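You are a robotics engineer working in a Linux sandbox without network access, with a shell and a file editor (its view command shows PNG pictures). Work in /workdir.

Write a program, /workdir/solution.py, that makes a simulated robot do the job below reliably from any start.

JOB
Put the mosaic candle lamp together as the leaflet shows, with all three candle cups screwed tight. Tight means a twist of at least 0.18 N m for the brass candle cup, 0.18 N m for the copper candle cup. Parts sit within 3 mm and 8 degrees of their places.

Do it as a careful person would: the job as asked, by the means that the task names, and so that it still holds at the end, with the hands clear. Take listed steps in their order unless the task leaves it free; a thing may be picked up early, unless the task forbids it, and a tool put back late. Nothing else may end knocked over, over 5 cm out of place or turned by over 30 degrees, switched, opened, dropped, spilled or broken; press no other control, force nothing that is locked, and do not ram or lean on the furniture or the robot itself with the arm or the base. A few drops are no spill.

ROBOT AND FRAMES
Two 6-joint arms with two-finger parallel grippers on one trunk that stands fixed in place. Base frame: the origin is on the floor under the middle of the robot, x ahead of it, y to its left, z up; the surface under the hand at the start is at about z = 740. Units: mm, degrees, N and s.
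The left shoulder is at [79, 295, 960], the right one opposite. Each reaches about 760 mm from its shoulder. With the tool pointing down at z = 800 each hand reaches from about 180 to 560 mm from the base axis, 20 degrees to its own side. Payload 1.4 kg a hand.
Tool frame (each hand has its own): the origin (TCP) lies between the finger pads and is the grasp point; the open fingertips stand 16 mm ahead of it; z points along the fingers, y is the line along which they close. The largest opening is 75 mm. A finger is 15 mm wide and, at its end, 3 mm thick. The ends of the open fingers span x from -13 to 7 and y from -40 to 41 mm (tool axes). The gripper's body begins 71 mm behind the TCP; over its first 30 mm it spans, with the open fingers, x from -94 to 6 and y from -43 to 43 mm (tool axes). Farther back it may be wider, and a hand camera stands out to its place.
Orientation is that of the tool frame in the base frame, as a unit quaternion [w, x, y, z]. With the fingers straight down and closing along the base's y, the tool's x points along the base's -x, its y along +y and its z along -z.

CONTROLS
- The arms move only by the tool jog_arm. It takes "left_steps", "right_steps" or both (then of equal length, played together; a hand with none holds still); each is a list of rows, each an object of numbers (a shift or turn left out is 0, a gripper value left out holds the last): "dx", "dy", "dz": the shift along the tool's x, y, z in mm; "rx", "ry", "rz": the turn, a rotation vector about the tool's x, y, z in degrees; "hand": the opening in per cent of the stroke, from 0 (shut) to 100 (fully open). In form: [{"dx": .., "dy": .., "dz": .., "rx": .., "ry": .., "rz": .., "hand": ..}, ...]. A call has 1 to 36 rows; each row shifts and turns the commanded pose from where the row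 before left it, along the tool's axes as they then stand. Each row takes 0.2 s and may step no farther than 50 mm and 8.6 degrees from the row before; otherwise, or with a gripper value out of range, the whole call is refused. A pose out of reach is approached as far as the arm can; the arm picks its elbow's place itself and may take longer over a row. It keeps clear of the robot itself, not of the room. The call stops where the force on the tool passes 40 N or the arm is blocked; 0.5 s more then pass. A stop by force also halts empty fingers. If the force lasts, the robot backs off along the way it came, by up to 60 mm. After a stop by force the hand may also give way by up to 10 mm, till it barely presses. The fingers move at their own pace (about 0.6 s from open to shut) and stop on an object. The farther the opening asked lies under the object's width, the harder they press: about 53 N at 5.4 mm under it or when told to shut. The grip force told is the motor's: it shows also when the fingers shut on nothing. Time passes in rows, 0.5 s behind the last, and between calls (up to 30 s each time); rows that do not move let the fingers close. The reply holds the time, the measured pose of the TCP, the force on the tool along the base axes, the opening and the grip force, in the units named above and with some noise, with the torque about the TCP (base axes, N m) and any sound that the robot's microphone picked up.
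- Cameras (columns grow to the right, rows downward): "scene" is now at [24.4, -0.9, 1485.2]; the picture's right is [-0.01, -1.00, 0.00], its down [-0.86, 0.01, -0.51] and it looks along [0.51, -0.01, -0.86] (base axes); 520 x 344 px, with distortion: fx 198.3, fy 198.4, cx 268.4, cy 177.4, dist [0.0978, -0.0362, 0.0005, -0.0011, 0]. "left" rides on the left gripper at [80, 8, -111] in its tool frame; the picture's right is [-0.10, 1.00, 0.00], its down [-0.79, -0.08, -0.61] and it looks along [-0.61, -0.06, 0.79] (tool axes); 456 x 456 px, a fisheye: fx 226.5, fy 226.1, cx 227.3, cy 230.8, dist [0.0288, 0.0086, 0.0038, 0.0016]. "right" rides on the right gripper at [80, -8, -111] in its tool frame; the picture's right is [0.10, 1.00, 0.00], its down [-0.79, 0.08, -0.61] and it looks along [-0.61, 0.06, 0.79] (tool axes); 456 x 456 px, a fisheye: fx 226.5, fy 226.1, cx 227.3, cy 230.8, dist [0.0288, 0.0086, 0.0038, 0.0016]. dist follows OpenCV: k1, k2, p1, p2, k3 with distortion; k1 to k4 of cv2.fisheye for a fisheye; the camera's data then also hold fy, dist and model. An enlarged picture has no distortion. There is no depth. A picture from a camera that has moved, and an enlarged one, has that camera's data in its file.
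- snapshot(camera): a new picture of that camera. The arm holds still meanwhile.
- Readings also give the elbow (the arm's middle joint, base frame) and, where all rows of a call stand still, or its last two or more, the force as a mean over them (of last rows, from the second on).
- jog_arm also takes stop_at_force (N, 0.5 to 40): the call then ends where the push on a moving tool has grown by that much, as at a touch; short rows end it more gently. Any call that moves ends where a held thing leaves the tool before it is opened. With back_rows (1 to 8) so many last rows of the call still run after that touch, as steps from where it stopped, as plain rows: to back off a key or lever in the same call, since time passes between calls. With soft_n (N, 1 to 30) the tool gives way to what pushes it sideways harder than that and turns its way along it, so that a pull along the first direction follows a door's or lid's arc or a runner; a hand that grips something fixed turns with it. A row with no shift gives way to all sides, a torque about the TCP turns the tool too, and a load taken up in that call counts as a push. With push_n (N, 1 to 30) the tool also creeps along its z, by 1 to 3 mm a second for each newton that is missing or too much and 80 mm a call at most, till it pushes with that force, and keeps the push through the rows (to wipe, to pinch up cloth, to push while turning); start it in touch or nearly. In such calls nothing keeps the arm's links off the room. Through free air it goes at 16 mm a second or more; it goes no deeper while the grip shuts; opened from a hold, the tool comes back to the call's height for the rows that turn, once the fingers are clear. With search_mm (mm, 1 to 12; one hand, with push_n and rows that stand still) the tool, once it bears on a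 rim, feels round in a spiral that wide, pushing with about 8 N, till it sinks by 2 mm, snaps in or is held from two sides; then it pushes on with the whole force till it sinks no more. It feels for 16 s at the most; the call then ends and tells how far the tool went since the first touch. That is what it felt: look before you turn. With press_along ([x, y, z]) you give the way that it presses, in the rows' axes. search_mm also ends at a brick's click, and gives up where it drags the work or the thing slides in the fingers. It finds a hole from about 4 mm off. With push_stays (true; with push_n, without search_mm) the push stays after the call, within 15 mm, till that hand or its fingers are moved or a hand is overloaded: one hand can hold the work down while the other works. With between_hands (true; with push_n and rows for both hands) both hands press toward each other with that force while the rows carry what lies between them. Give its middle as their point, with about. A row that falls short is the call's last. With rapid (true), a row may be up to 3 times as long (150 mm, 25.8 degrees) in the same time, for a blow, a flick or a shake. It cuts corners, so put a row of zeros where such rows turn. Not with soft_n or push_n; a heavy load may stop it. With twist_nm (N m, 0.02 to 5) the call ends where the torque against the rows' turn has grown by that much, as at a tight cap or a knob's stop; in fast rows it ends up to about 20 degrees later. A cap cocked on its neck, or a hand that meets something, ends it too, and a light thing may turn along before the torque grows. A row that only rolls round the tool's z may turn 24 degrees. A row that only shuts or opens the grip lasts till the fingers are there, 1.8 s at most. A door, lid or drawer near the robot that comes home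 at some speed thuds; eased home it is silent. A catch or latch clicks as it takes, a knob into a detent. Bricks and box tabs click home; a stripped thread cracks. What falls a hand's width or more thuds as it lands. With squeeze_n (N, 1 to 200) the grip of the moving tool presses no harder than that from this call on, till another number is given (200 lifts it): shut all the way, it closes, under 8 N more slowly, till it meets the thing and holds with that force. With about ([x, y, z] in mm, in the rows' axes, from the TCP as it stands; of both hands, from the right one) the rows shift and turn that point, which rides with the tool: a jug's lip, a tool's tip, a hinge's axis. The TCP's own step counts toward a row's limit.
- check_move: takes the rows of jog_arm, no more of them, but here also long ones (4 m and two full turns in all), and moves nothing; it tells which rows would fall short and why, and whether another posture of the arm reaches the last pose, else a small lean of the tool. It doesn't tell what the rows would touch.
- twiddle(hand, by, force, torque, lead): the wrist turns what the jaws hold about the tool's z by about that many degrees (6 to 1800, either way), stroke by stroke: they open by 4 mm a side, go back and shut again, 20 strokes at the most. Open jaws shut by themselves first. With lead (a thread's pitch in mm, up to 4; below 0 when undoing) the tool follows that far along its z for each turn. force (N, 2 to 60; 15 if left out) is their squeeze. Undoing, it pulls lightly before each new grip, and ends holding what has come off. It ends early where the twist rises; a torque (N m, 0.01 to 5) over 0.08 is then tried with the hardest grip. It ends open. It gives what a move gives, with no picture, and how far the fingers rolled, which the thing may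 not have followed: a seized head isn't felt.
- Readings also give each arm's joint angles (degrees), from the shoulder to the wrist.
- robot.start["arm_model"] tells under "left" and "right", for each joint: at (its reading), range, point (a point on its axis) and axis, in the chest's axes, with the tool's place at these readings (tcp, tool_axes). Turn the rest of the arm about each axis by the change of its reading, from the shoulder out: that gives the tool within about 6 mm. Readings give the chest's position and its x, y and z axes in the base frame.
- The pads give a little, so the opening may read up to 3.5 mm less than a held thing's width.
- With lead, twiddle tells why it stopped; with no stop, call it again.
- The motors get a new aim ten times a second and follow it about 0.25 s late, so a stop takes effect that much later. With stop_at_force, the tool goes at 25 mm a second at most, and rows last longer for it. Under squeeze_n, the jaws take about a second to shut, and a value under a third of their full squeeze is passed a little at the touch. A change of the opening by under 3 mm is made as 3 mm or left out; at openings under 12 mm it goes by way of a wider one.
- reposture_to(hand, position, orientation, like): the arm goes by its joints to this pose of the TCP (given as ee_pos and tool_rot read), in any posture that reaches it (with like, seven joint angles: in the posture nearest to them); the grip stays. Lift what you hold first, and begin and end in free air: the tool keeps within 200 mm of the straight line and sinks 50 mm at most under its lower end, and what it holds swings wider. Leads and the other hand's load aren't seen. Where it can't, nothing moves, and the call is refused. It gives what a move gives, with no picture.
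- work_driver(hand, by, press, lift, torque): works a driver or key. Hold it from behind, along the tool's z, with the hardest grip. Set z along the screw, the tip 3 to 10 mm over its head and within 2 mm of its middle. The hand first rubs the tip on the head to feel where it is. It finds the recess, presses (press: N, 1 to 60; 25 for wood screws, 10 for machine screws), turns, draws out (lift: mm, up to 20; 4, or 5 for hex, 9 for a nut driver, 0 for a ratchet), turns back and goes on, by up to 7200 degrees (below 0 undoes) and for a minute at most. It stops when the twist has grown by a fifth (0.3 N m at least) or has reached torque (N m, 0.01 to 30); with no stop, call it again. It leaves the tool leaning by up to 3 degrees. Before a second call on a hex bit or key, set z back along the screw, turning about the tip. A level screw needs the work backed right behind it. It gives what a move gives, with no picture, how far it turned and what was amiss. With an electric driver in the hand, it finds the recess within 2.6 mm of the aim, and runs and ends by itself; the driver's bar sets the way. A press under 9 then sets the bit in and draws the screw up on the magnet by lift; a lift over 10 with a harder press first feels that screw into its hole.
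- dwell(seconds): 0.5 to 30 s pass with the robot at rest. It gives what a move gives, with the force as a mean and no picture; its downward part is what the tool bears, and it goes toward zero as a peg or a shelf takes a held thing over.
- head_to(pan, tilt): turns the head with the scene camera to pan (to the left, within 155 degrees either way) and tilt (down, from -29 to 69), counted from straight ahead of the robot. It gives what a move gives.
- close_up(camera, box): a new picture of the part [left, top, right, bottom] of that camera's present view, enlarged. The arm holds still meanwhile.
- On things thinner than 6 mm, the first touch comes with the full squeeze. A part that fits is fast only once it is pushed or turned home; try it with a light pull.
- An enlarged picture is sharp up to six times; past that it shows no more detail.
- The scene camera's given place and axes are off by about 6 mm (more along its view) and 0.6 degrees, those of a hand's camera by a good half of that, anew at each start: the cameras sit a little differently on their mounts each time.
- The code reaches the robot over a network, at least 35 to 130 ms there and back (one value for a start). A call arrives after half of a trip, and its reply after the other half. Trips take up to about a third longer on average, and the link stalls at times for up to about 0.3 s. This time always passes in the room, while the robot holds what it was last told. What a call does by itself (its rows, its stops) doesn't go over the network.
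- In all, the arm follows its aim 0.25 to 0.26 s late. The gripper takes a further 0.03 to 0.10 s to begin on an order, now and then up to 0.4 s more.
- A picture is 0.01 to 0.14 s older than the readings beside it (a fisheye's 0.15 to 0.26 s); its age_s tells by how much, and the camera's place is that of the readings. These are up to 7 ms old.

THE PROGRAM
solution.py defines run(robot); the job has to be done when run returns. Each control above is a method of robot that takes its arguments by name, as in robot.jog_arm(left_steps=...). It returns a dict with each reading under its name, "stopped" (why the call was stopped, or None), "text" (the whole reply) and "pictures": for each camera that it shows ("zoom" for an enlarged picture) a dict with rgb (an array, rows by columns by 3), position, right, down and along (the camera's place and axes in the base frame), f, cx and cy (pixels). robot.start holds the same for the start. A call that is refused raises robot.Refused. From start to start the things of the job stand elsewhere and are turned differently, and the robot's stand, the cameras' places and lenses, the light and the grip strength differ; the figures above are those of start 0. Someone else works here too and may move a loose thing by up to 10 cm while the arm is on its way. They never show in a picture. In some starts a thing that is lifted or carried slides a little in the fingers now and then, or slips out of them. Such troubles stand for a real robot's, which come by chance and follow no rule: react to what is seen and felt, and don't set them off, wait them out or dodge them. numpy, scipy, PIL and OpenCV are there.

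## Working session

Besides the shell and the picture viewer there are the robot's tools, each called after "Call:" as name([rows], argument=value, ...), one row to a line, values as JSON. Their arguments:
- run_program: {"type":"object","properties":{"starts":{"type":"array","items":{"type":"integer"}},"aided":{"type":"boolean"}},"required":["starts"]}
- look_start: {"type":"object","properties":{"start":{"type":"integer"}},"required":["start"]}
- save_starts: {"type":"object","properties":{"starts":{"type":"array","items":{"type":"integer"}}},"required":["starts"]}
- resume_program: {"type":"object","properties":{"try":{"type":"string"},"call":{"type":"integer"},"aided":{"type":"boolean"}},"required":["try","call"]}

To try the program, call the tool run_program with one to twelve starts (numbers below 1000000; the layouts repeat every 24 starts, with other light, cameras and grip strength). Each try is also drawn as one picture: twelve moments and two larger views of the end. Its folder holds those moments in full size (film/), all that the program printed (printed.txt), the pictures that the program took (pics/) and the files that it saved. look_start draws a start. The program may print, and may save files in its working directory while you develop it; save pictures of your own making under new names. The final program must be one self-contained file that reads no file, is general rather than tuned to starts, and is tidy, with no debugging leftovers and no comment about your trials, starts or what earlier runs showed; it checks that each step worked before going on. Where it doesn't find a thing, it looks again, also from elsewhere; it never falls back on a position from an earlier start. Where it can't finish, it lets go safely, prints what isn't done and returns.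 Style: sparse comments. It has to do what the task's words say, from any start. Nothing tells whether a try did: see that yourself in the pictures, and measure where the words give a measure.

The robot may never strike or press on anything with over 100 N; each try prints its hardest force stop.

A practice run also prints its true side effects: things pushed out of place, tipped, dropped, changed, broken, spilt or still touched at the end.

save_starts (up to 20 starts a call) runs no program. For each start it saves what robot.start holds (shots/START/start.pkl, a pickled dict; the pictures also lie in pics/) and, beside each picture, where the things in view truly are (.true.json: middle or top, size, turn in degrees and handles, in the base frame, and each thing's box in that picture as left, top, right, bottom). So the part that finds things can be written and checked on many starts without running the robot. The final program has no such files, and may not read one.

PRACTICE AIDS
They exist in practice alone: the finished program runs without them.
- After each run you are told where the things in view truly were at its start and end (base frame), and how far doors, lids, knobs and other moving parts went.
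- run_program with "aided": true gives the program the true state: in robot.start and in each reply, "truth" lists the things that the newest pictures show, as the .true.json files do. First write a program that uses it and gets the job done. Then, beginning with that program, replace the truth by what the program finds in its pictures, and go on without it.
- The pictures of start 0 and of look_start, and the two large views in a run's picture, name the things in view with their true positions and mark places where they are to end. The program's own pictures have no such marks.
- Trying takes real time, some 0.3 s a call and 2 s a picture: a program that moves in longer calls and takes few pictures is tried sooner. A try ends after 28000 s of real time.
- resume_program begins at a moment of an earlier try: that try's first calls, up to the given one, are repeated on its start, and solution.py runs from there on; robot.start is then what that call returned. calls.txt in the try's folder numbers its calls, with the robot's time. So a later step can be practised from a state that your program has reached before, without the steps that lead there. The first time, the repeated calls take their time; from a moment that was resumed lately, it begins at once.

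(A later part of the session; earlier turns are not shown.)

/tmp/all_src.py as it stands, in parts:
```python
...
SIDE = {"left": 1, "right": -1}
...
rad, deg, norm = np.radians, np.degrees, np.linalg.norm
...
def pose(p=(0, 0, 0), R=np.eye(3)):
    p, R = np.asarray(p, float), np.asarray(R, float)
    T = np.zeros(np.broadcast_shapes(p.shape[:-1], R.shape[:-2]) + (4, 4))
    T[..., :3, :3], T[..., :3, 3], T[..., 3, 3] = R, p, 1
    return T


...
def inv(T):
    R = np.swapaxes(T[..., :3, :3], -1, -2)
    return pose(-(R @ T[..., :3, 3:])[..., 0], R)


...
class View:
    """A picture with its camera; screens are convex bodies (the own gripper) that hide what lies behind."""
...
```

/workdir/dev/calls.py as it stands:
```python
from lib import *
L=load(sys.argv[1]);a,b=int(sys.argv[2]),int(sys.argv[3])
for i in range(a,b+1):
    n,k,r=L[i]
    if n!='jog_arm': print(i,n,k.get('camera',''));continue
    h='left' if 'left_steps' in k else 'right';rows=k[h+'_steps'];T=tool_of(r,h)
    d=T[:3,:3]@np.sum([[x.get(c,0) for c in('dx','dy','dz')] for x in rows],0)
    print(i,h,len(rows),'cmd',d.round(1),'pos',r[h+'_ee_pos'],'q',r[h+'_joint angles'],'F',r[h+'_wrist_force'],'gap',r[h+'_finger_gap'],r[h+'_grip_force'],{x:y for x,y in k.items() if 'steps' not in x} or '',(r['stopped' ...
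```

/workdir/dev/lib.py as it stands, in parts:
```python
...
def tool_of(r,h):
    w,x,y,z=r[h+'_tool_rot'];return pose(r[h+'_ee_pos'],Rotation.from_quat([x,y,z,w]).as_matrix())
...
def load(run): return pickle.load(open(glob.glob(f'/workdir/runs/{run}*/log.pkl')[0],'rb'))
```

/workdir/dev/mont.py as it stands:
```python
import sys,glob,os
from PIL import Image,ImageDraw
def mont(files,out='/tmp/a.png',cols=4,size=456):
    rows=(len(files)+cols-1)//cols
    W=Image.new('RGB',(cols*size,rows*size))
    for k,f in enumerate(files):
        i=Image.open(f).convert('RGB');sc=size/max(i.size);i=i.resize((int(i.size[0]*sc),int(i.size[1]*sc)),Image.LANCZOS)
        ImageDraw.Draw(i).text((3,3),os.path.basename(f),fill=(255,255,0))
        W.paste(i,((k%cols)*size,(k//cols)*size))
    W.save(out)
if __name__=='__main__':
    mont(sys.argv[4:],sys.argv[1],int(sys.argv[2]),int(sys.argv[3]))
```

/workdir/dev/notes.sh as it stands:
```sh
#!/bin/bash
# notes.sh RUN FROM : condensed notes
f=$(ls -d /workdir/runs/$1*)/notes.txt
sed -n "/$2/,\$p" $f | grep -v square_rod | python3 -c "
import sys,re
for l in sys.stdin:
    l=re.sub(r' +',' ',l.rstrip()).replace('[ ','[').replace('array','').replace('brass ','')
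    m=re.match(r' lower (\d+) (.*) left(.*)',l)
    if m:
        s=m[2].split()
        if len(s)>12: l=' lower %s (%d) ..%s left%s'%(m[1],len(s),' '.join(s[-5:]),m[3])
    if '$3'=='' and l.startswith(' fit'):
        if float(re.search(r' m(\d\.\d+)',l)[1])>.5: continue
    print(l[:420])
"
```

```bash
cd /workdir; F=runs/027_start6/fits; ls $F | grep -E "^03(7|8|9)|^041" | head -30 | tr '\n' ' '; python3 dev/mont.py /tmp/a.png 3 520 $F/0391_117* $F/0392_119* $F/0397_133* $F/0404_142* $F/0411_151* $F/0379*
```

```text
0376_108_look.jpg 0377_109_inspect.jpg 0377_110_<genexpr>.jpg 0377_111_<genexpr>.jpg 0377_112_<genexpr>.jpg 0377_113_<genexpr>.jpg 0379_114_look.jpg 0383_115_look.jpg 0385_116_look.jpg 0391_117_<genexpr>.jpg 0392_118_<genexpr>.jpg 0392_119_<genexpr>.jpg 0392_120_<genexpr>.jpg 0392_121_<genexpr>.jpg 0392_122_<genexpr>.jpg 0392_123_<genexpr>.jpg 0392_124_<genexpr>.jpg 0393_125_<genexpr>.jpg 0394_126_<genexpr>.jpg 0394_127_<genexpr>.jpg 0394_128_<genexpr>.jpg 0394_129_<genexpr>.jpg 0394_130_<genexpr>.jpg 0394_131_<genexpr>.jpg 0394_132_<genexpr>.jpg 0397_133_<genexpr>.jpg 0398_134_<genexpr>.jpg 0398_135_<genexpr>.jpg 0398_136_<genexpr>.jpg 0398_137_<genexpr>.jpg 
```

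View /tmp/a.png

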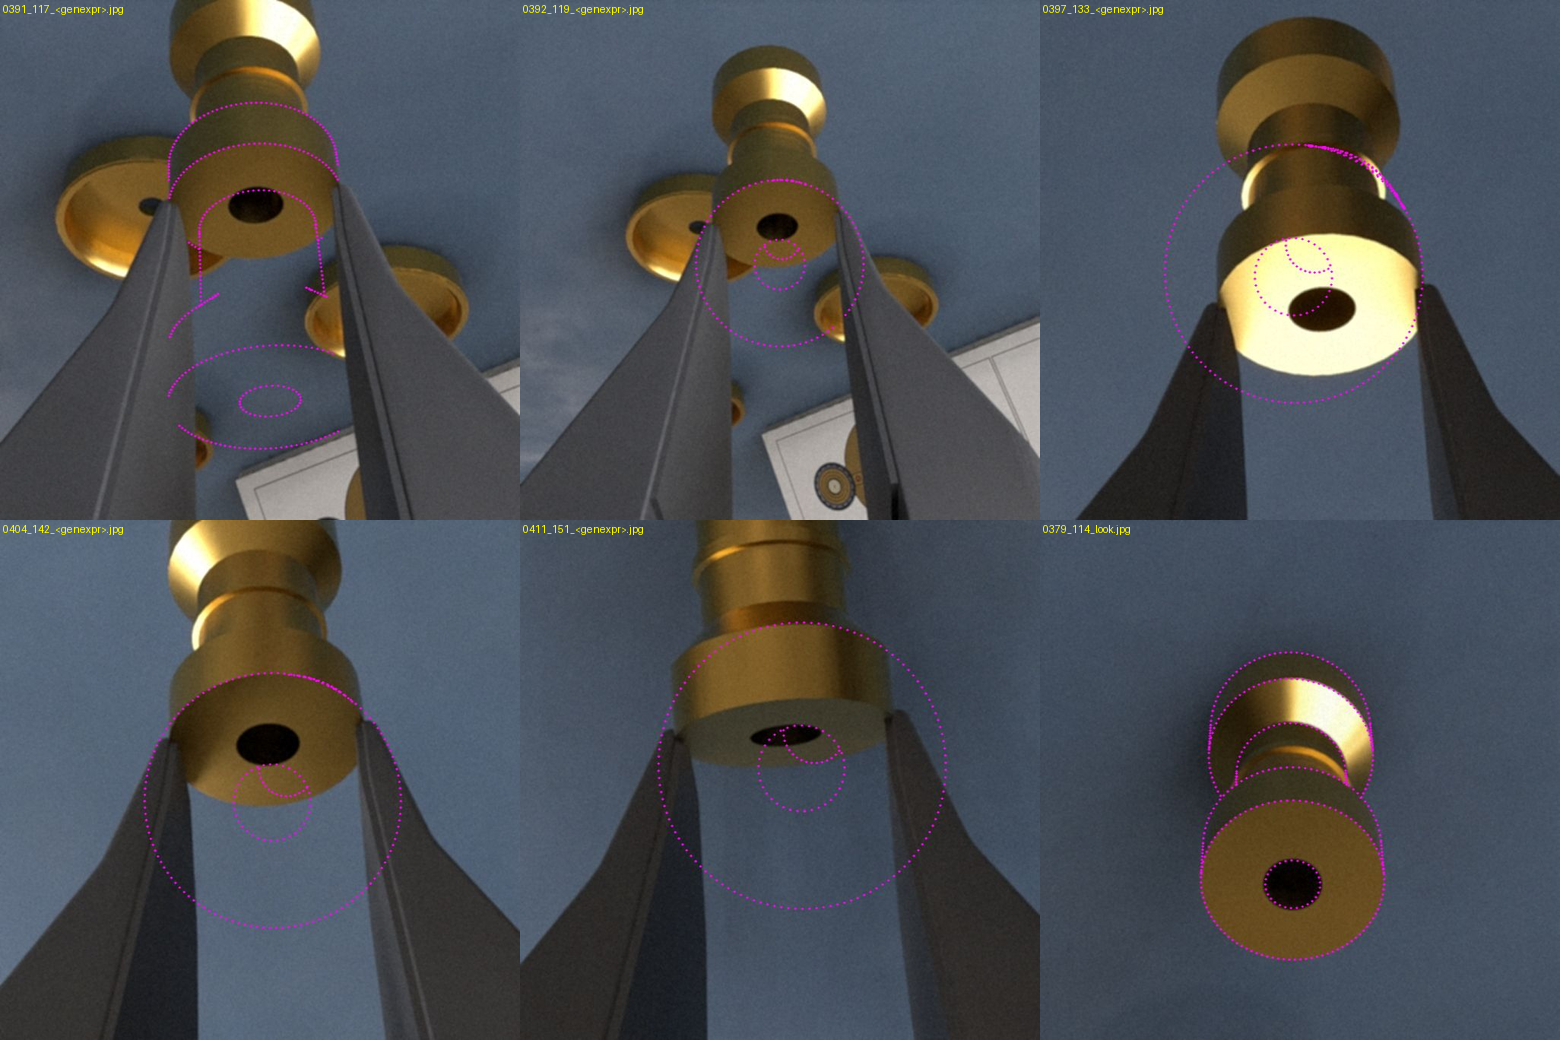

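```bash
cd /workdir/dev; python3 calls.py 027_start6 386 391 | cut -c1-200; for r in "576 580" "783 787" "1055 1059"; do python3 calls.py 027_start5 $r | cut -c1-220; done; cd ..; for s in 0 1 2 4 5 6 7 8; do echo "== $s"; grep -E "^TAKE|  seat" runs/027_start$s/notes.txt | python3 -c "
import sys,re
import numpy as np
cur=None;out=[]
for l in sys.stdin:
    if l.startswith('TAKE'):
        w=l.split();cur=[w[1]+' '+w[3]];out.append(cur)
    else:
        m=re.search(r'mid \[(.*)\] lean (.*)',l);cur.append(np.array(m[1].split(),float))
for c in out:
    if len(c)>2:
        d=np.linalg.norm(np.diff(c[1:],axis=0),axis=1)
        if d.max()>2: print(c[0],[x.round(1).tolist() for x in c[1:5]])
"; done
```

```text
386 left 2 cmd [ 0.5  0.3 -2.8] pos [446.9, 361.7, 768.5] q [-7.6, 38.5, 0.0, 102.7, 30.6, 81.8, -50.3] F [-0.9, 0.0, 0.8] gap 41.9 0.1  
387 left 3 cmd [ 0.6  0.2 -4. ] pos [448.0, 361.3, 764.2] q [-7.6, 39.1, 0.0, 102.7, 29.8, 81.8, -50.3] F [0.4, 0.3, 0.6] gap 41.9 0.1  
388 left 3 cmd [-0.5  0.6 -3.4] pos [447.3, 361.6, 760.3] q [-7.6, 39.8, 0.0, 102.7, 29.5, 81.8, -50.2] F [-0.9, -0.3, 0.8] gap 41.9 0.2  
389 left 4 cmd [0. 0. 0.] pos [447.3, 361.0, 760.4] q [-7.5, 39.7, 0.0, 102.8, 29.4, 81.9, -50.2] F [-0.4, 0.7, 3.6] gap 25.0 52.1 {'squeeze_n': 200} 
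390 left 10 cmd [  0.   -0.4 100.8] pos [449.7, 361.4, 857.9] q [-7.6, 29.7, 0.0, 94.2, 47.9, 81.7, -50.2] F [2.1, -0.2, -2.2] gap 25.0 52.0  
391 close_up left
576 left 3 cmd [-1.1  0.1 -4. ] pos [437.6, 453.1, 762.3] q [-16.4, 44.5, 0.0, 94.4, 41.4, 88.9, -83.6] F [0.7, 0.0, 0.4] gap 73.1 0.1  
577 left 3 cmd [-0.3 -0.4 -4. ] pos [436.1, 452.2, 758.2] q [-16.3, 44.8, 0.0, 94.8, 40.7, 88.9, -83.6] F [-0.9, -0.5, 0.2] gap 73.1 0.1  
578 left 4 cmd [0. 0. 0.] pos [436.5, 452.3, 758.1] q [-16.3, 44.9, 0.0, 94.8, 40.6, 88.9, -83.6] F [-2.5, -1.0, 0.8] gap 56.8 52.4 {'squeeze_n': 200} 
579 left 10 cmd [ -0.2  -0.2 100.7] pos [437.2, 453.2, 839.7] q [-16.4, 36.6, 0.0, 88.4, 55.7, 88.9, -83.6] F [0.0, -0.6, -1.3] gap 0.0 35.7  stopped in row 7 (left hand): the held thing left 
580 left 21 cmd [-171.8 -200.2  170.4] pos [228.4, 478.6, 1053.9] q [-47.4, -12.5, 0.0, 98.6, 73.6, 88.8, -0.5] F [1.5, 0.4, -0.9] gap 0.0 35.9  
783 left 3 cmd [ 0.3 -0.3 -4. ] pos [377.5, 141.9, 769.1] q [30.8, 38.7, 0.0, 103.2, 38.0, 88.1, -46.9] F [-0.8, 0.8, 1.1] gap 42.3 0.0  
784 left 3 cmd [-1.4  0.1 -2. ] pos [375.4, 142.2, 766.9] q [30.9, 38.7, 0.0, 103.8, 37.5, 88.1, -46.9] F [1.1, -0.4, 0.5] gap 42.3 0.0  
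785 left 4 cmd [0. 0. 0.] pos [375.6, 141.5, 766.0] q [30.9, 39.0, 0.0, 103.5, 37.7, 88.1, -46.9] F [-2.2, 2.3, 1.5] gap 26.3 52.1 {'squeeze_n': 200} 
786 left 10 cmd [ -0.6   1.5 101.8] pos [377.0, 142.7, 830.4] q [30.7, 31.4, 0.0, 99.1, 49.5, 88.1, -47.0] F [0.1, -0.7, -1.0] gap 0.0 33.1  stopped in row 6 (left hand): the held thing left 
787 left 22 cmd [-444.4  -36.9  149.6] pos [229.6, 478.0, 1053.5] q [-47.2, -12.7, 0.0, 98.9, 73.2, 88.9, 0.0] F [-0.2, -1.1, -1.6] gap 0.0 33.3  
1055 right 3 cmd [-0.5  0.3 -4. ] pos [565.4, -248.7, 765.4] q [-2.5, 45.7, 0.0, 107.2, -16.4, 55.7, -34.6] F [0.5, -0.1, 1.4] gap 46.8 0.0  
1056 right 3 cmd [-0.9 -0.2 -4. ] pos [563.9, -250.3, 760.1] q [-2.6, 46.4, 0.0, 107.3, -16.7, 55.7, -34.6] F [-0.6, -0.3, 0.3] gap 46.8 0.1  
1057 right 4 cmd [0. 0. 0.] pos [564.7, -249.7, 759.5] q [-2.7, 46.5, 0.0, 107.0, -16.7, 55.5, -34.6] F [-2.3, 0.0, 2.0] gap 26.3 51.9 {'squeeze_n': 200} 
1058 right 10 cmd [  0.4  -0.4 103. ] pos [567.7, -250.8, 842.9] q [-2.8, 34.6, 0.0, 104.8, -3.1, 55.4, -34.6] F [-0.2, 0.5, -2.3] gap 0.0 39.9  stopped in row 7 (right hand): the held thing left
1059 right 21 cmd [-376.2   26.   318.9] pos [226.3, -481.7, 1050.4] q [-47.3, -13.4, 0.0, 100.2, 72.1, 88.9, -6.1] F [-1.0, 0.5, -1.2] gap 0.0 40.1  
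== 0
59 column [[0.9, 0.4, -1.2], [-0.1, -1.3, -1.1], [-0.6, -1.5, -0.8]]
== 1
== 2
601 pan [[-0.3, -0.8, 10.3], [1.3, 0.8, 10.3], [1.0, 0.8, 10.2]]
642 pan [[1.1, 0.7, 14.2], [2.9, 1.0, 12.6], [3.0, 1.0, 12.8]]
== 4
732 cup [[3.5, 0.1, 1.5], [2.8, 0.2, 3.5], [2.7, 0.4, 3.0]]
900 cup [[-7.0, 0.2, 11.4], [-8.6, 1.3, 13.0], [-7.8, 0.9, 12.1]]
1080 cup [[-1.6, -0.2, 12.8], [-3.4, 0.6, 14.0], [-2.9, 0.6, 13.7]]
== 5
796 cup [[-0.8, -0.8, 8.9], [-0.2, 1.7, 8.4], [-0.2, 1.1, 8.4]]
1143 cup [[-0.8, -0.4, 9.8], [0.2, 1.5, 9.8], [0.0, 1.0, 9.9]]
== 6
66 bell [[0.8, 0.2, 3.2], [-2.0, -0.5, 3.4], [-2.1, -0.4, 3.2]]
265 bar [[2.0, 1.0, 7.5], [2.6, 1.0, 8.2], [2.6, 1.1, 8.9], [2.6, 1.1, 8.3]]
324 bar [[0.5, -1.4, 5.5], [0.9, 1.3, 5.8], [1.2, 1.3, 6.9]]
377 column [[5.9, 2.0, 2.0], [12.6, 0.1, 12.2], [7.8, 1.0, 1.0], [8.0, 0.8, 0.8]]
== 7
83 cup [[-3.4, -0.4, 10.1], [-1.6, 0.2, 10.8], [-1.3, -0.0, 10.7]]
== 8
898 cup [[-2.1, 0.2, 11.7], [-3.9, -1.5, 11.1], [-3.6, -1.3, 11.0]]
1031 cup [[5.6, 1.1, 1.6], [4.6, -0.6, 2.6], [4.5, -0.8, 2.8]]
1104 cup [[-0.1, -1.2, 10.1], [1.3, 0.3, 9.7], [1.3, -0.1, 9.8]]
```

```bash
cd /workdir/dev; cat > lowers.py <<'E'
from lib import *
import re
want=sys.argv[2].split(',')
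for f in sorted(glob.glob('/workdir/runs/%s*/notes.txt'%sys.argv[1])):
    L=pickle.load(open(f.replace('notes.txt','log.pkl'),'rb'));kind=None
    for l in open(f):
        if l.startswith('TAKE'): kind=l.split()[3];took=False
        if l.startswith('  took'): took=True
        m=re.match(r'  lower (\d+) (.*) left (\S+) miss \[(.*)\] F',l)
        if m and (kind in want and took or 'take' in want and not took):
            n=int(m[1]);st=m[2].split();o=[]
            for s,(nm,k,r) in zip(st,L[n-len(st)+1:n+1]):
                h='left' if 'left_steps' in k else 'right';o.append('%s:%.0f'%(s.split('/')[1],r[h+'_wrist_force'][2]))
            p=r[h+'_ee_pos']
            print(f.split('/')[-2][-2:],n,kind,'L' if abs(p[1])<140 and p[2]>800 else 'T',' '.join(o[-11:]),'left',m[3],'xy',np.array(m[4].split(),float)[:2].round(1))
E
python3 lowers.py 027 bar,bell,ball,column | grep " L "
```

```text
t2 241 bell L 1.6:-1 1.7:-1 0.9:0 3.0:-0 3.7:0 1.5:-1 2.6:-1 0.5:1 2.7:1 left 0.2 xy [0.1 0. ]
t2 314 ball L 0.1:-2 1.0:-1 0.7:-0 1.8:-1 2.4:0 2.2:-0 3.0:-0 0.9:0 2.8:-0 2.3:-1 2.6:-1 left -1.0 xy [0.5 0.7]
t2 332 ball L 9.6:-1 7.6:0 7.8:1 4.0:0 4.0:0 5.8:-0 1.5:0 3.9:-1 3.5:4 0.4:9 -0.7:4 left 3.9 xy [-1.4 -0.5]
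t2 496 bar L 0.0:-3 2.2:-3 2.7:-2 1.6:-2 0.9:-3 1.8:-2 1.6:-3 2.8:-3 0.1:-3 2.7:-2 1.3:-2 left -0.3 xy [-0.1  0.1]
t2 510 bar L 7.8:-2 5.1:-1 5.8:-1 4.9:-1 5.2:-2 2.4:-2 3.7:-1 2.5:-2 2.4:5 0.5:12 -0.5:6 left 2.4 xy [-0.4  1.2]
t2 585 column L 1.8:-0 1.6:-1 1.3:-0 1.5:0 2.7:-1 2.1:-1 2.6:0 2.6:-0 2.1:0 0.5:0 1.5:-2 left -0.5 xy [ 0.1 -1.2]
t2 597 column L 8.6:1 8.4:1 5.6:-0 3.9:0 2.8:0 3.9:0 4.3:0 4.3:0 2.3:12 1.1:19 -0.9:12 left 4.3 xy [-0.1 -0.1]
t4 187 bell L 2.7:-1 1.2:-1 0.8:1 3.0:-1 1.6:-0 1.8:0 1.2:0 3.8:0 1.5:1 1.8:-1 left 0.2 xy [0.2 0.5]
t4 195 bell L 8.1:0 9.2:0 10.1:-0 8.2:0 9.3:0 7.7:0 3.3:10 -0.8:4 left 85.1 xy [-0.8 -1.3]
t4 244 ball L 3.7:-1 -0.1:-2 0.9:-1 1.5:-1 1.6:-1 2.5:0 2.1:0 2.0:-2 1.1:0 4.9:-1 left -1.0 xy [-0.8  1.6]
t4 262 ball L 8.7:0 8.1:0 7.0:0 4.7:1 3.9:1 4.3:0 4.3:1 3.5:-0 2.5:3 0.6:8 -0.6:5 left 4.0 xy [-1.2 -0.5]
t4 468 bar L 2.2:-2 2.7:-3 -0.1:-4 1.1:-4 1.6:-2 3.0:-2 2.6:-3 0.8:-3 2.8:-3 2.3:-4 0.9:-1 left -0.2 xy [-0.4  0.4]
t4 482 bar L 9.9:-2 5.8:-2 6.1:-2 2.9:-2 4.5:-2 4.5:-2 3.4:-2 3.1:-1 1.5:6 0.5:15 -0.7:5 left 3.3 xy [-0.   0.2]
t4 519 column L 1.2:-1 0.7:-1 1.8:-0 2.1:-1 4.0:-0 1.6:-0 1.5:-1 2.4:-1 0.4:0 2.7:-1 0.8:0 left 0.4 xy [ 0.1 -0.8]
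t4 531 column L 8.6:-0 8.1:-1 5.7:0 4.0:-1 4.0:-0 4.9:0 3.4:-0 4.4:0 2.0:10 0.5:16 -0.6:5 left 4.0 xy [0.6 0.5]
t5 242 bell L 1.3:-1 2.0:-1 0.4:1 2.4:-1 3.5:0 2.0:-0 0.4:1 2.5:-1 2.0:-0 1.1:0 1.9:0 left 0.4 xy [-0.1  0. ]
t5 304 ball L 0.6:0 3.2:-1 1.1:-2 0.1:-0 3.2:0 1.7:1 1.7:-0 1.5:-1 2.0:0 1.9:-0 3.2:-0 left 0.6 xy [0.2 1.1]
t5 322 ball L 8.9:0 8.9:0 6.0:0 4.6:0 4.7:1 3.4:1 3.8:0 4.5:1 1.6:5 0.4:13 -0.8:5 left 5.2 xy [-1.7 -1. ]
t5 411 bar L 2.7:-4 0.7:-3 2.1:-3 1.8:-2 3.2:-3 0.4:-1 3.7:-3 0.4:-2 0.4:5 0.6:11 -0.8:-0 left 4.0 xy [0.  0.4]
t5 468 bar L 0.1:-2 1.9:-3 1.5:-2 3.6:-2 1.7:-3 1.2:-4 3.1:-2 0.5:4 0.7:1 0.2:8 -0.7:-0 left 3.2 xy [0.3 0. ]
t5 483 bar L 6.7:-2 5.2:-1 5.5:-1 3.3:-0 3.4:-1 3.4:-1 3.8:-0 4.1:4 0.4:8 0.5:10 -0.4:6 left 1.7 xy [-1.2  1.9]
t5 551 column L 1.6:-1 3.0:-1 1.3:-1 2.7:0 0.5:-1 2.2:0 3.6:0 0.7:1 0.5:2 5.3:-0 left -1.3 xy [-0.6  0.9]
t5 563 column L 8.2:2 9.4:1 6.1:1 4.7:1 3.9:0 3.9:2 4.7:1 3.4:1 1.6:11 1.0:19 -0.9:9 left 4.3 xy [-0.8  1. ]
t6 181 bell L 0.1:1 1.1:-1 1.5:0 1.8:-0 1.1:-0 3.9:-1 1.6:-0 1.1:0 2.3:0 1.7:1 3.1:-1 left -1.3 xy [-0.6 -0.1]
t6 243 ball L 3.0:-1 4.1:-2 0.2:-2 2.0:-2 1.9:-0 0.5:-0 1.1:-0 2.3:-1 1.9:-0 1.7:-1 4.4:-1 left -3.5 xy [-0.6  0.1]
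t6 261 ball L 8.9:-1 9.7:0 6.1:-1 3.8:1 4.0:-0 5.1:-1 3.4:-0 3.4:-0 3.0:4 0.4:9 -0.5:6 left 3.8 xy [-1.  -0.7]
t6 292 bar L 2.5:-3 1.0:-2 2.5:-2 2.9:-1 0.0:-4 0.3:-1 -1.1:-4 left 11.3 xy [ 1.6 -1.1]
t6 295 bar L 1.5:12 -1.5:-0 left 72.8 xy [5.3 7.9]
t6 298 bar L 2.0:18 -1.0:6 left 71.1 xy [-3.7 11.8]
t6 301 bar L 1.8:15 -1.4:1 left 71.7 xy [-4.6 16.1]
t6 357 bar L 4.1:-3 0.6:-3 1.8:-3 3.1:-2 0.3:-3 1.9:-3 2.0:-1 0.7:-1 0.7:6 0.5:10 -0.5:-2 left 4.0 xy [1.1 0.6]
t6 360 bar L 1.6:14 -1.3:-1 left 65.0 xy [0.4 2.8]
t6 373 bar L 8.7:-2 7.5:-1 4.5:-3 2.9:-1 4.1:-2 4.3:-1 4.3:-2 3.0:-2 2.5:8 0.5:10 -0.6:5 left 3.4 xy [0.2 1.2]
t7 286 bell L 0.0:-1 2.3:-2 1.5:0 3.5:-0 0.6:0 1.6:0 2.2:-0 1.9:-0 2.5:1 1.7:0 3.9:0 left -2.1 xy [-0.  -0.4]
t7 348 ball L 2.5:-1 2.1:-1 0.5:-1 1.2:-0 1.1:-0 1.8:-2 3.1:-1 1.7:0 1.5:-2 0.4:-0 4.5:-1 left -3.3 xy [-0.1  1.2]
t7 356 ball L 7.5:-1 8.7:0 9.6:1 8.4:-0 8.6:0 8.8:-0 3.1:10 -0.7:4 left 56.7 xy [-1.  -0.6]
t7 361 ball L 3.8:2 2.0:7 0.8:10 -0.9:6 left 4.0 xy [-1.8 -0.1]
t7 466 bar L 2.3:-2 0.5:-2 1.1:-2 1.7:-2 2.6:-4 1.3:-1 5.2:-2 1.2:-3 0.9:-2 2.5:-3 left 0.2 xy [-0.4  0.1]
t7 480 bar L 8.5:-1 8.3:-2 4.6:-1 4.6:-1 3.5:-1 4.2:-1 4.2:-1 3.1:-1 1.4:6 0.3:10 -0.8:5 left 3.4 xy [-1.7 -0.5]
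t7 519 column L 2.9:-0 1.8:0 -0.0:0 1.7:-1 1.8:0 1.7:-0 3.5:-1 0.9:6 0.4:5 0.4:11 -0.7:1 left 4.3 xy [ 0.2 -0. ]
t7 525 column L 4.1:1 4.2:5 0.9:13 1.0:24 -0.9:12 left 3.6 xy [-0.  -1.3]
t8 366 bell L 1.7:-1 1.6:0 1.4:0 2.4:0 1.8:0 3.1:-0 0.8:0 1.7:-0 1.2:0 1.9:-0 2.2:-2 left -1.1 xy [-0.2  0.8]
t8 374 bell L 7.5:0 9.1:1 9.2:-0 9.2:-0 8.9:0 9.1:-0 2.6:15 -0.7:4 left 84.0 xy [-0.3  0.2]
t8 415 ball L 2.1:0 2.1:-2 3.7:-0 0.2:-0 0.8:0 2.3:-0 1.8:-2 0.6:0 2.7:-1 1.5:-0 2.0:-1 left 0.0 xy [ 0.3 -0.1]
t8 434 ball L 8.7:-0 6.2:3 4.7:4 4.1:4 4.8:3 4.2:1 4.0:1 3.2:5 0.7:10 0.8:15 -0.7:8 left 2.7 xy [-1.9  0.1]
t8 553 bar L 2.5:-3 1.2:-1 2.5:-2 1.5:-2 2.2:-2 3.5:-2 1.9:-2 1.1:0 0.4:7 0.3:6 -0.4:-2 left 4.2 xy [-0.2 -0.1]
t8 562 bar L 7.0:-1 5.0:-2 3.5:-2 5.0:-3 1.7:-2 3.3:-1 0.8:6 -1.0:1 left 4.1 xy [-0.4 -0.6]
t8 600 column L 0.1:-0 1.0:-0 1.7:-2 3.2:-0 0.7:0 2.9:0 1.9:1 2.1:-0 0.9:1 0.5:2 3.0:0 left 0.4 xy [-0.2  0.2]
t8 612 column L 8.8:1 8.2:1 5.7:1 5.4:0 2.5:1 4.8:-0 4.0:0 4.4:1 1.3:12 0.8:18 -0.9:5 left 4.1 xy [-0.8  0.4]
```

```bash
cd /workdir/dev; python3 lowers.py 027 pan,cup,candle,shade | grep " L " | grep -E "^t(5|7)" | cut -c1-130 | awk '{ $5="";$6="";$7="";$8="";print}' | head -70; cd ..; grep -h "  seek" runs/027*/notes.txt | cut -c1-100;  dev/notes.sh 027_start5 "TAKE 3[7-9][0-9] brass bar" | head -16 | cut -c1-200
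```

```text
t5 622 pan L     1.4:-0 2.4:1 2.5:-1 1.1:0 2.4:1 1.7:0 2.0:1 left 0.5 xy [-0.4 0.1]
t5 626 pan L     left -0.6 xy [0. 1.2]
t5 659 pan L     0.3:0 -1.0:-2 left 11.5 xy [ 0.5 -0.6]
t5 660 pan L     -2.1]
t5 697 pan L     3.4:-0 0.6:0 1.8:1 1.4:-1 1.9:0 1.6:1 3.2:0 left -0.9 xy [ 0.2 -0. ]
t5 702 pan L     -1.1:9 left 4.3 xy [ 0.1 -0.6]
t5 828 cup L     1.5:0 2.7:-0 0.9:0 1.7:1 3.4:3 0.7:4 1.1:4 left 0.7 xy [-0.7 0.6]
t5 977 cup L     1.5:0 1.2:1 2.2:0 1.5:-0 1.4:0 2.3:1 1.3:4 left 0.2 xy [-0.4 -0.1]
t5 1178 cup L     1.1:0 1.5:0 2.6:0 3.8:-1 0.3:4 0.2:7 -0.4:-3 left 3.1 xy [-0.2 0. ]
t5 1271 candle L     2.4:1 1.5:1 2.4:0 1.8:1 2.0:0 1.1:1 2.7:0 left -1.5 xy [-0.2 0.3]
t5 1276 candle L     -0.6:10 left 4.7 xy [-1.1 -0.3]
t5 1315 candle L     1.1:2 1.7:1 3.6:-0 1.4:1 1.3:0 4.0:0 1.1:1 left -0.2 xy [-0.7 0. ]
t5 1321 candle L     2.1:16 -0.8:8 left 3.6 xy [-0.7 -0.4]
t5 1357 candle L     1.8:1 1.1:-1 4.7:1 1.6:1 3.1:1 0.6:1 3.2:0 left -1.7 xy [-0.8 0.1]
t5 1362 candle L     -1.1:-2 left 6.0 xy [-0.2 -0. ]
t5 1400 shade L     1.4:0 2.2:-1 2.3:0 0.8:-0 4.3:-2 left -0.9 xy [-0.2 -0.7]
t5 1413 shade L     4.0:-0 3.6:2 4.8:0 3.0:2 1.0:8 1.3:14 -1.0:5 left 4.4 xy [-0.5 1.7]
t5 1451 shade L     1.5:-0 1.3:0 1.5:1 2.9:0 3.3:0 0.4:-0 2.4:-2 left -0.6 xy [-0.2 -0. ]
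t5 1463 shade L     3.6:-0 3.7:0 4.1:-1 4.0:0 2.4:9 1.0:18 -0.5:9 left 5.0 xy [-0.5 0.5]
t5 1499 shade L     3.2:0 2.8:2 2.1:0 1.1:1 2.7:1 1.6:0 left -0.1 xy [ 0.9 -0.5]
t5 1512 shade L     3.9:1 5.0:-0 3.3:1 4.0:0 1.1:10 1.1:15 -1.5:7 left 4.3 xy [-0.3 1.2]
t7 564 pan L     3.2:0 1.0:0 4.6:-0 0.3:1 1.6:1 1.3:-0 1.4:1 left -0.1 xy [-0.4 -0.2]
t7 568 pan L     left 0.0 xy [ 0.3 -0.8]
t7 609 pan L     2.0:1 4.6:1 1.1:2 1.6:0 2.0:-0 0.9:1 2.1:0 left -0.1 xy [ 0.3 -0.8]
t7 614 pan L     0.9:7 left -0.2 xy [0.8 0.2]
t7 651 pan L     1.9:0 3.3:-1 0.3:-1 2.8:2 2.0:1 4.2:1 left -0.5 xy [-0.2 0.5]
t7 655 pan L     left 5.7 xy [0.2 0.8]
t7 730 cup L     0.1:1 2.2:0 2.0:1 3.0:-1 1.7:1 0.4:2 2.3:4 left -1.0 xy [-0.4 0.2]
t7 892 cup L     1.7:-1 2.4:1 2.4:2 0.6:4 2.8:-1 0.6:4 1.2:7 left 0.5 xy [-0.4 -0.2]
t7 991 cup L     0.4:1 2.6:-0 0.5:0 1.8:4 0.4:4 0.2:8 -0.5:-2 left 3.1 xy [0. 0.4]
t7 1089 candle L     1.8:1 1.3:1 2.5:-1 2.1:1 4.1:0 0.5:1 1.6:0 left 0.3 xy [0.2 0.7]
t7 1094 candle L     -0.5:6 left 5.6 xy [-0.9 -1.9]
t7 1134 candle L     0.7:0 2.4:0 1.8:1 2.1:1 1.9:1 2.0:1 1.7:1 left -0.2 xy [-0.3 -0.3]
t7 1139 candle L     -0.5:8 left 5.6 xy [ 0. -0.4]
t7 1206 candle L     0.2:0 2.2:-0 1.0:1 3.8:0 3.1:1 left 0.5 xy [-0.3 -0.5]
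t7 1212 candle L     0.9:13 -1.2:1 left 5.9 xy [ 0.4 -0.6]
t7 1250 shade L     2.5:0 0.8:-1 0.7:-2 0.6:1 -0.4:-2 left 7.7 xy [ 0.4 -0.4]
t7 1254 shade L     4.5 xy [ 0.5 -1.9]
t7 1291 shade L     2.0:1 1.6:-0 1.3:0 2.5:-0 1.3:1 2.4:-1 2.2:0 left 0.1 xy [-0.3 0.4]
t7 1303 shade L     4.4:-0 3.6:0 4.5:0 4.0:0 2.6:10 1.1:17 -0.6:10 left 4.6 xy [ 0.2 -0.3]
t7 1342 shade L     2.0:-1 2.8:0 2.2:1 1.5:0 2.4:0 2.5:0 left -0.1 xy [ 0.3 -0.3]
t7 1355 shade L     3.4:0 3.6:-0 4.9:0 3.7:2 0.9:12 1.6:17 -1.0:7 left 3.7 xy [0.5 0.6]
  seek 196 ['the left tool went since the first touch: [0.6, 2.5, -45.7]'] gap 40.7
  seek 412 ['the left tool went since the first touch: [-3.1, -2.6, 0.1]'] gap 29.7
  seek 413 ['the left tool went since the first touch: [9.4, -2.2, -0.1]'] gap 29.7
  seek 414 ['the left tool went since the first touch: [-0.9, -4.7, 0.1]'] gap 29.7
  seek 415 ['the left tool went since the first touch: [-1.5, 13.0, -0.1]'] gap 29.7
  seek 469 ['the left tool went since the first touch: [-2.2, 2.5, -9.1]'] gap 29.7
  seek 660 ['the left tool went since the first touch: [-1.8, -0.1, -7.9]'] gap 57.1
  seek 293 ['the left tool went since the first touch: [4.7, 7.6, 0.1]'] gap 29.8
  seek 296 ['the left tool went since the first touch: [-9.0, 4.4, -0.3]'] gap 29.8
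  seek 299 ['the left tool went since the first touch: [-1.4, 4.6, -0.2]'] gap 29.8
  seek 302 ['the left tool went since the first touch: [1.2, 5.7, 0.5]'] gap 29.8
  seek 358 ['the left tool went since the first touch: [-0.2, 2.9, -9.0]'] gap 29.8
  seek 361 ['the left tool went since the first touch: [0.0, 0.2, -10.7]'] gap 29.8
  seek 357 ['the left tool went since the first touch: [-0.6, 1.0, -47.5]'] gap 48.6
  seek 520 ['the right tool went since the first touch: [-0.8, -1.1, -48.8]'] gap 25.0
  seek 1251 ['the right tool went since the first touch: [-3.6, 1.6, -8.4]'] gap 58.9
  seek 375 ['the right tool went since the first touch: [0.6, -0.3, -75.7]'] gap 37.9
  seek 554 ['the right tool went since the first touch: [0.1, -1.0, -44.6]'] gap 29.9
TAKE 373 bar [589. 329. 752.] left 116/0 > -84/0 [287. 27. 842.] w 32 cost 14
 lower 388 4.0/1.8 4.0/3.1 3.5/1.8 2.0/1.3 left 0.5 miss [0.11 -0.93 0.47 -0.04 -0.12 -0.04] F [0.2, 0.2, 1.0]
 took gap 29.7 truth (([-6.7, -0. , 0.5]), -64.0, 0)
 seat True gap 29.7 mid [1.32 0.63 6.84] lean 0.5
 seat True gap 29.7 mid [2.21 -0.48 6.89] lean 0.5
 seat True gap 29.7 mid [2.6 -0.52 6.94] lean 0.8
 lower 411 2.0/-0.2 2.0/2.7 2.0/0.7 2.0/2.1 2.0/1.8 2.0/3.2 2.0/0.4 2.0/3.7 2.0/0.4 2.0/0.4 2.0/0.6 -4.2/-0.8 left 4.0 miss [0.02 0.38 4.01 -0.1 -0.04 0.23] F [-2.0, 2.0, -0.5]
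 seek 412 ['the left tool went since the first touch: [-3.1, -2.6, 0.1]'] gap 29.7
 seek 413 ['the left tool went since the first touch: [9.4, -2.2, -0.1]'] gap 29.7
 seek 414 ['the left tool went since the first touch: [-0.9, -4.7, 0.1]'] gap 29.7
 seek 415 ['the left tool went since the first touch: [-1.5, 13.0, -0.1]'] gap 29.7
TROUBLE 415 the bar does not go on
 seat True gap 29.7 mid [1.99 -0.76 7.46] lean 0.8
 seat True gap 29.7 mid [2.83 -0.15 6.43] lean 0.6
 seat True gap 29.7 mid [2.6 -0.24 6.44] lean 0.4
 lower 431 3.0/2.2 3.0/3.4 3.0/2.3 3.0/3.5 3.0/1.3 3.0/0.5 -3.7/-0.7 left 6.5 miss [-0.45 -0.35 6.54 0.04 0.19 -0.13] F [0.7, 0.3, 6.8]Traceback (most recent call last):
  File "<string>", line 11, in <module>
    print(l[:420])
    ~~~~~^^^^^^^^^
BrokenPipeError: [Errno 32] Broken pipe
```

```bash
cd /workdir; F=runs/027_start6/fits; grep -E "fit 03(3[6-9]|4)" runs/027_start6/notes.txt | cut -c1-120; python3 dev/mont.py /tmp/a.png 3 560 $(ls $F/033[6-9]* $F/034*)
```

```text
  fit 0338_103_<genexpr> brass bar m0.79 n 260 s4 [ 1.44  0.63  0.29  0.88 -0.36  0.16]
  fit 0340_104_<genexpr> brass bar m0.76 n 255 s4 [ 2.75  0.52 -0.28  0.06  0.35 -0.2 ]
  fit 0341_105_look brass foot m0.70 n 399 s8 [-0.19  0.96  0.2   0.2   0.13 -0.02]
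  fit 0345_106_look brass foot m0.88 n 356 s6 [-0.33 -0.95 -0.03 -0.04 -0.19 -0.  ]
  fit 0346_107_<genexpr> brass bar m0.74 n 251 s4 [-0.04  0.3  -1.05  0.16  0.24  0.16]
```

View /tmp/a.png

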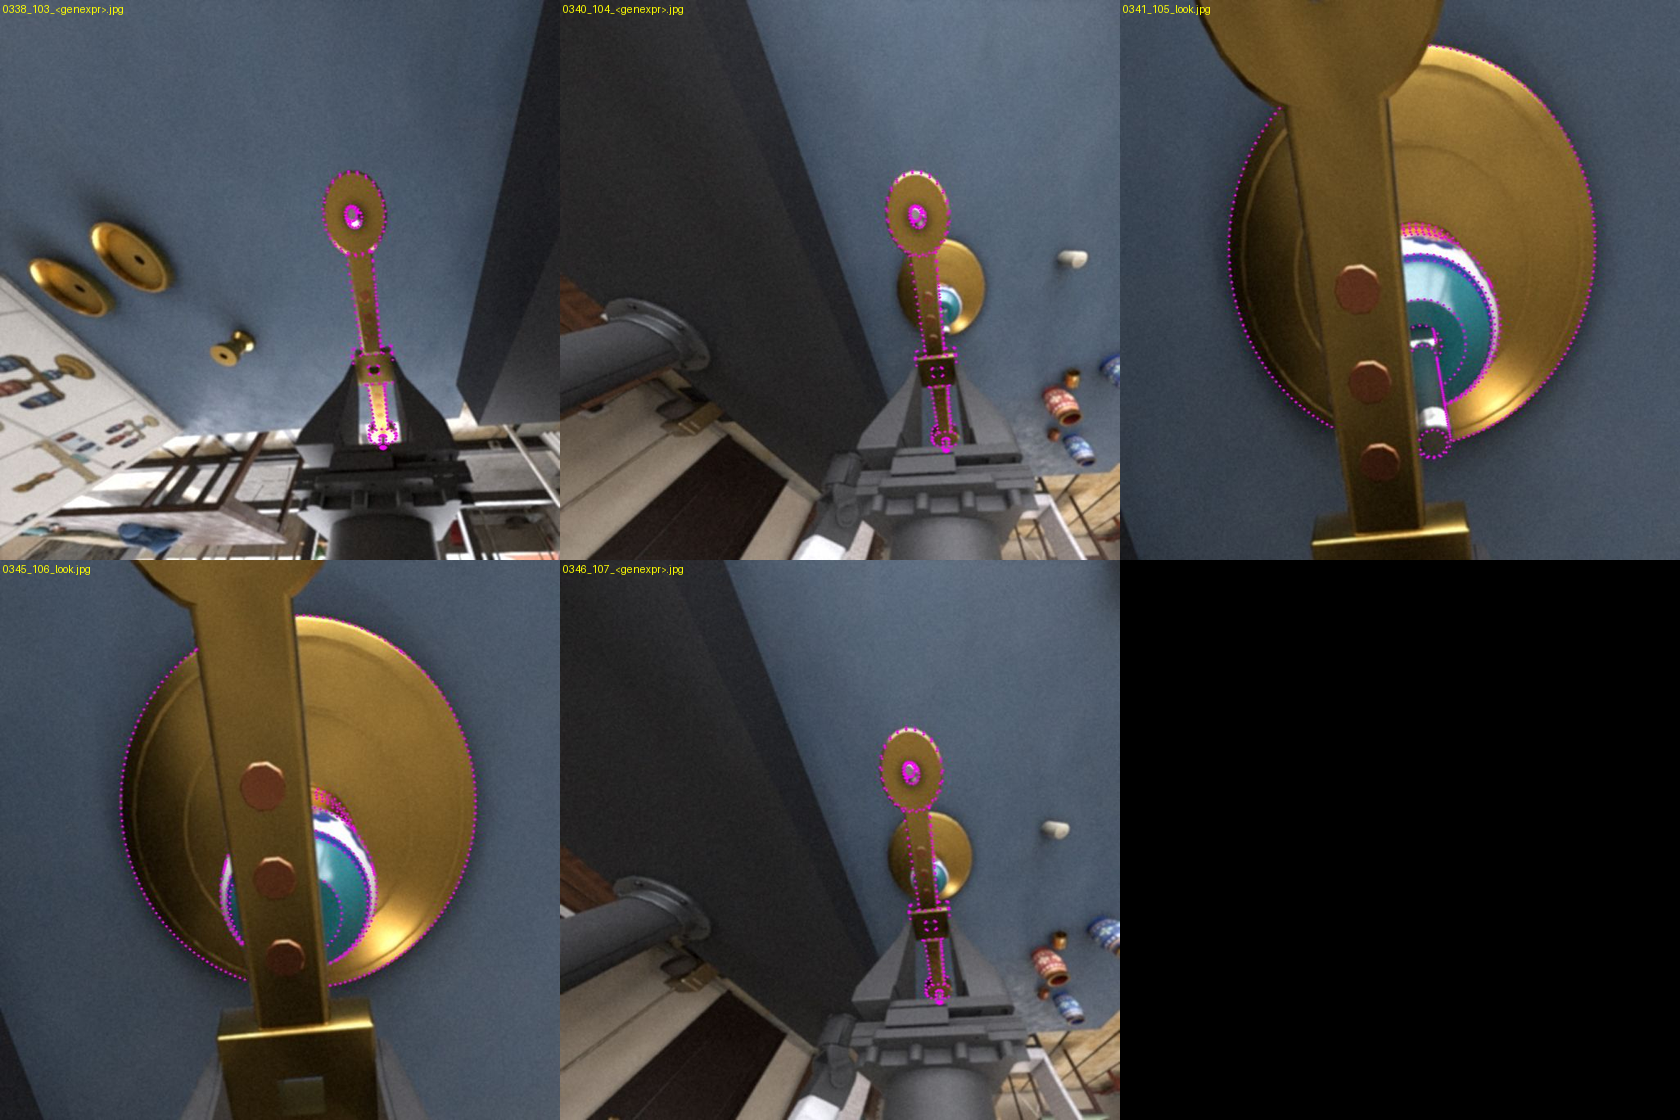

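```bash
cd /workdir/dev; cat > creep.py <<'E'
from lib import *
import collections
D=collections.defaultdict(list)
for run in ('027_start6','027_start5','027_start8'):
    L=load(run);mount={h:inv(tool_of(L[0][2],h))@View(L[0][2]['pictures'][h]).T for h in SIDE};last=L[0];prev=None
    for i,(n,k,r) in enumerate(L):
        if n=='jog_arm': last=(n,k,r);cnt=0
        if n=='close_up' and k['camera']!='scene' and last[0]=='jog_arm' and k['camera']+'_steps' in last[1]:
            h=k['camera'];p=r['pictures']['zoom'];u,_,v=np.linalg.svd(np.c_[p['right'],p['down'],p['along']]);T=pose(p['position'],u@v)@inv(mount[h])
            d=norm((T-tool_of(last[2],h))[:3,3]);rows=last[1][h+'_steps'];rest=sum(len(x)<=2 for x in rows)
            D[(rest,len(rows)>11,min(cnt,1))].append(d);cnt+=1
            if run=='027_start6' and 336<i<348: print(i,d.round(2),list(r)[:4],p.get('age_s'))
for k in sorted(D): print(k,len(D[k]),np.percentile(D[k],[50,90,100]).round(2))
E
python3 creep.py
```

```text
338 1.46 ['stopped', 'text', '0.63 times; it has an f, cx and cy of its own', 'truth'] 0.22
340 1.92 ['stopped', 'text', '0.63 times; it has an f, cx and cy of its own', 'truth'] 0.215
341 1.92 ['stopped', 'text', '2.65 times; it has an f, cx and cy of its own', 'truth'] 0.216
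345 2.08 ['stopped', 'text', '2.63 times; it has an f, cx and cy of its own', 'truth'] 0.212
346 2.24 ['stopped', 'text', '0.62 times; it has an f, cx and cy of its own', 'truth'] 0.23
(1, False, 0) 74 [1.08 1.91 2.11]
(1, False, 1) 38 [1.09 1.67 2.24]
(2, False, 0) 245 [1.05 1.78 2.11]
(2, False, 1) 41 [1.14 1.87 2.  ]
(2, True, 0) 40 [1.4  1.96 2.19]
(2, True, 1) 37 [1.37 2.04 2.25]
(3, False, 0) 11 [1.36 2.14 2.46]
(3, False, 1) 6 [1.22 1.96 2.46]
(3, True, 0) 180 [1.07 1.66 2.24]
(3, True, 1) 117 [1.03 1.63 2.15]
```

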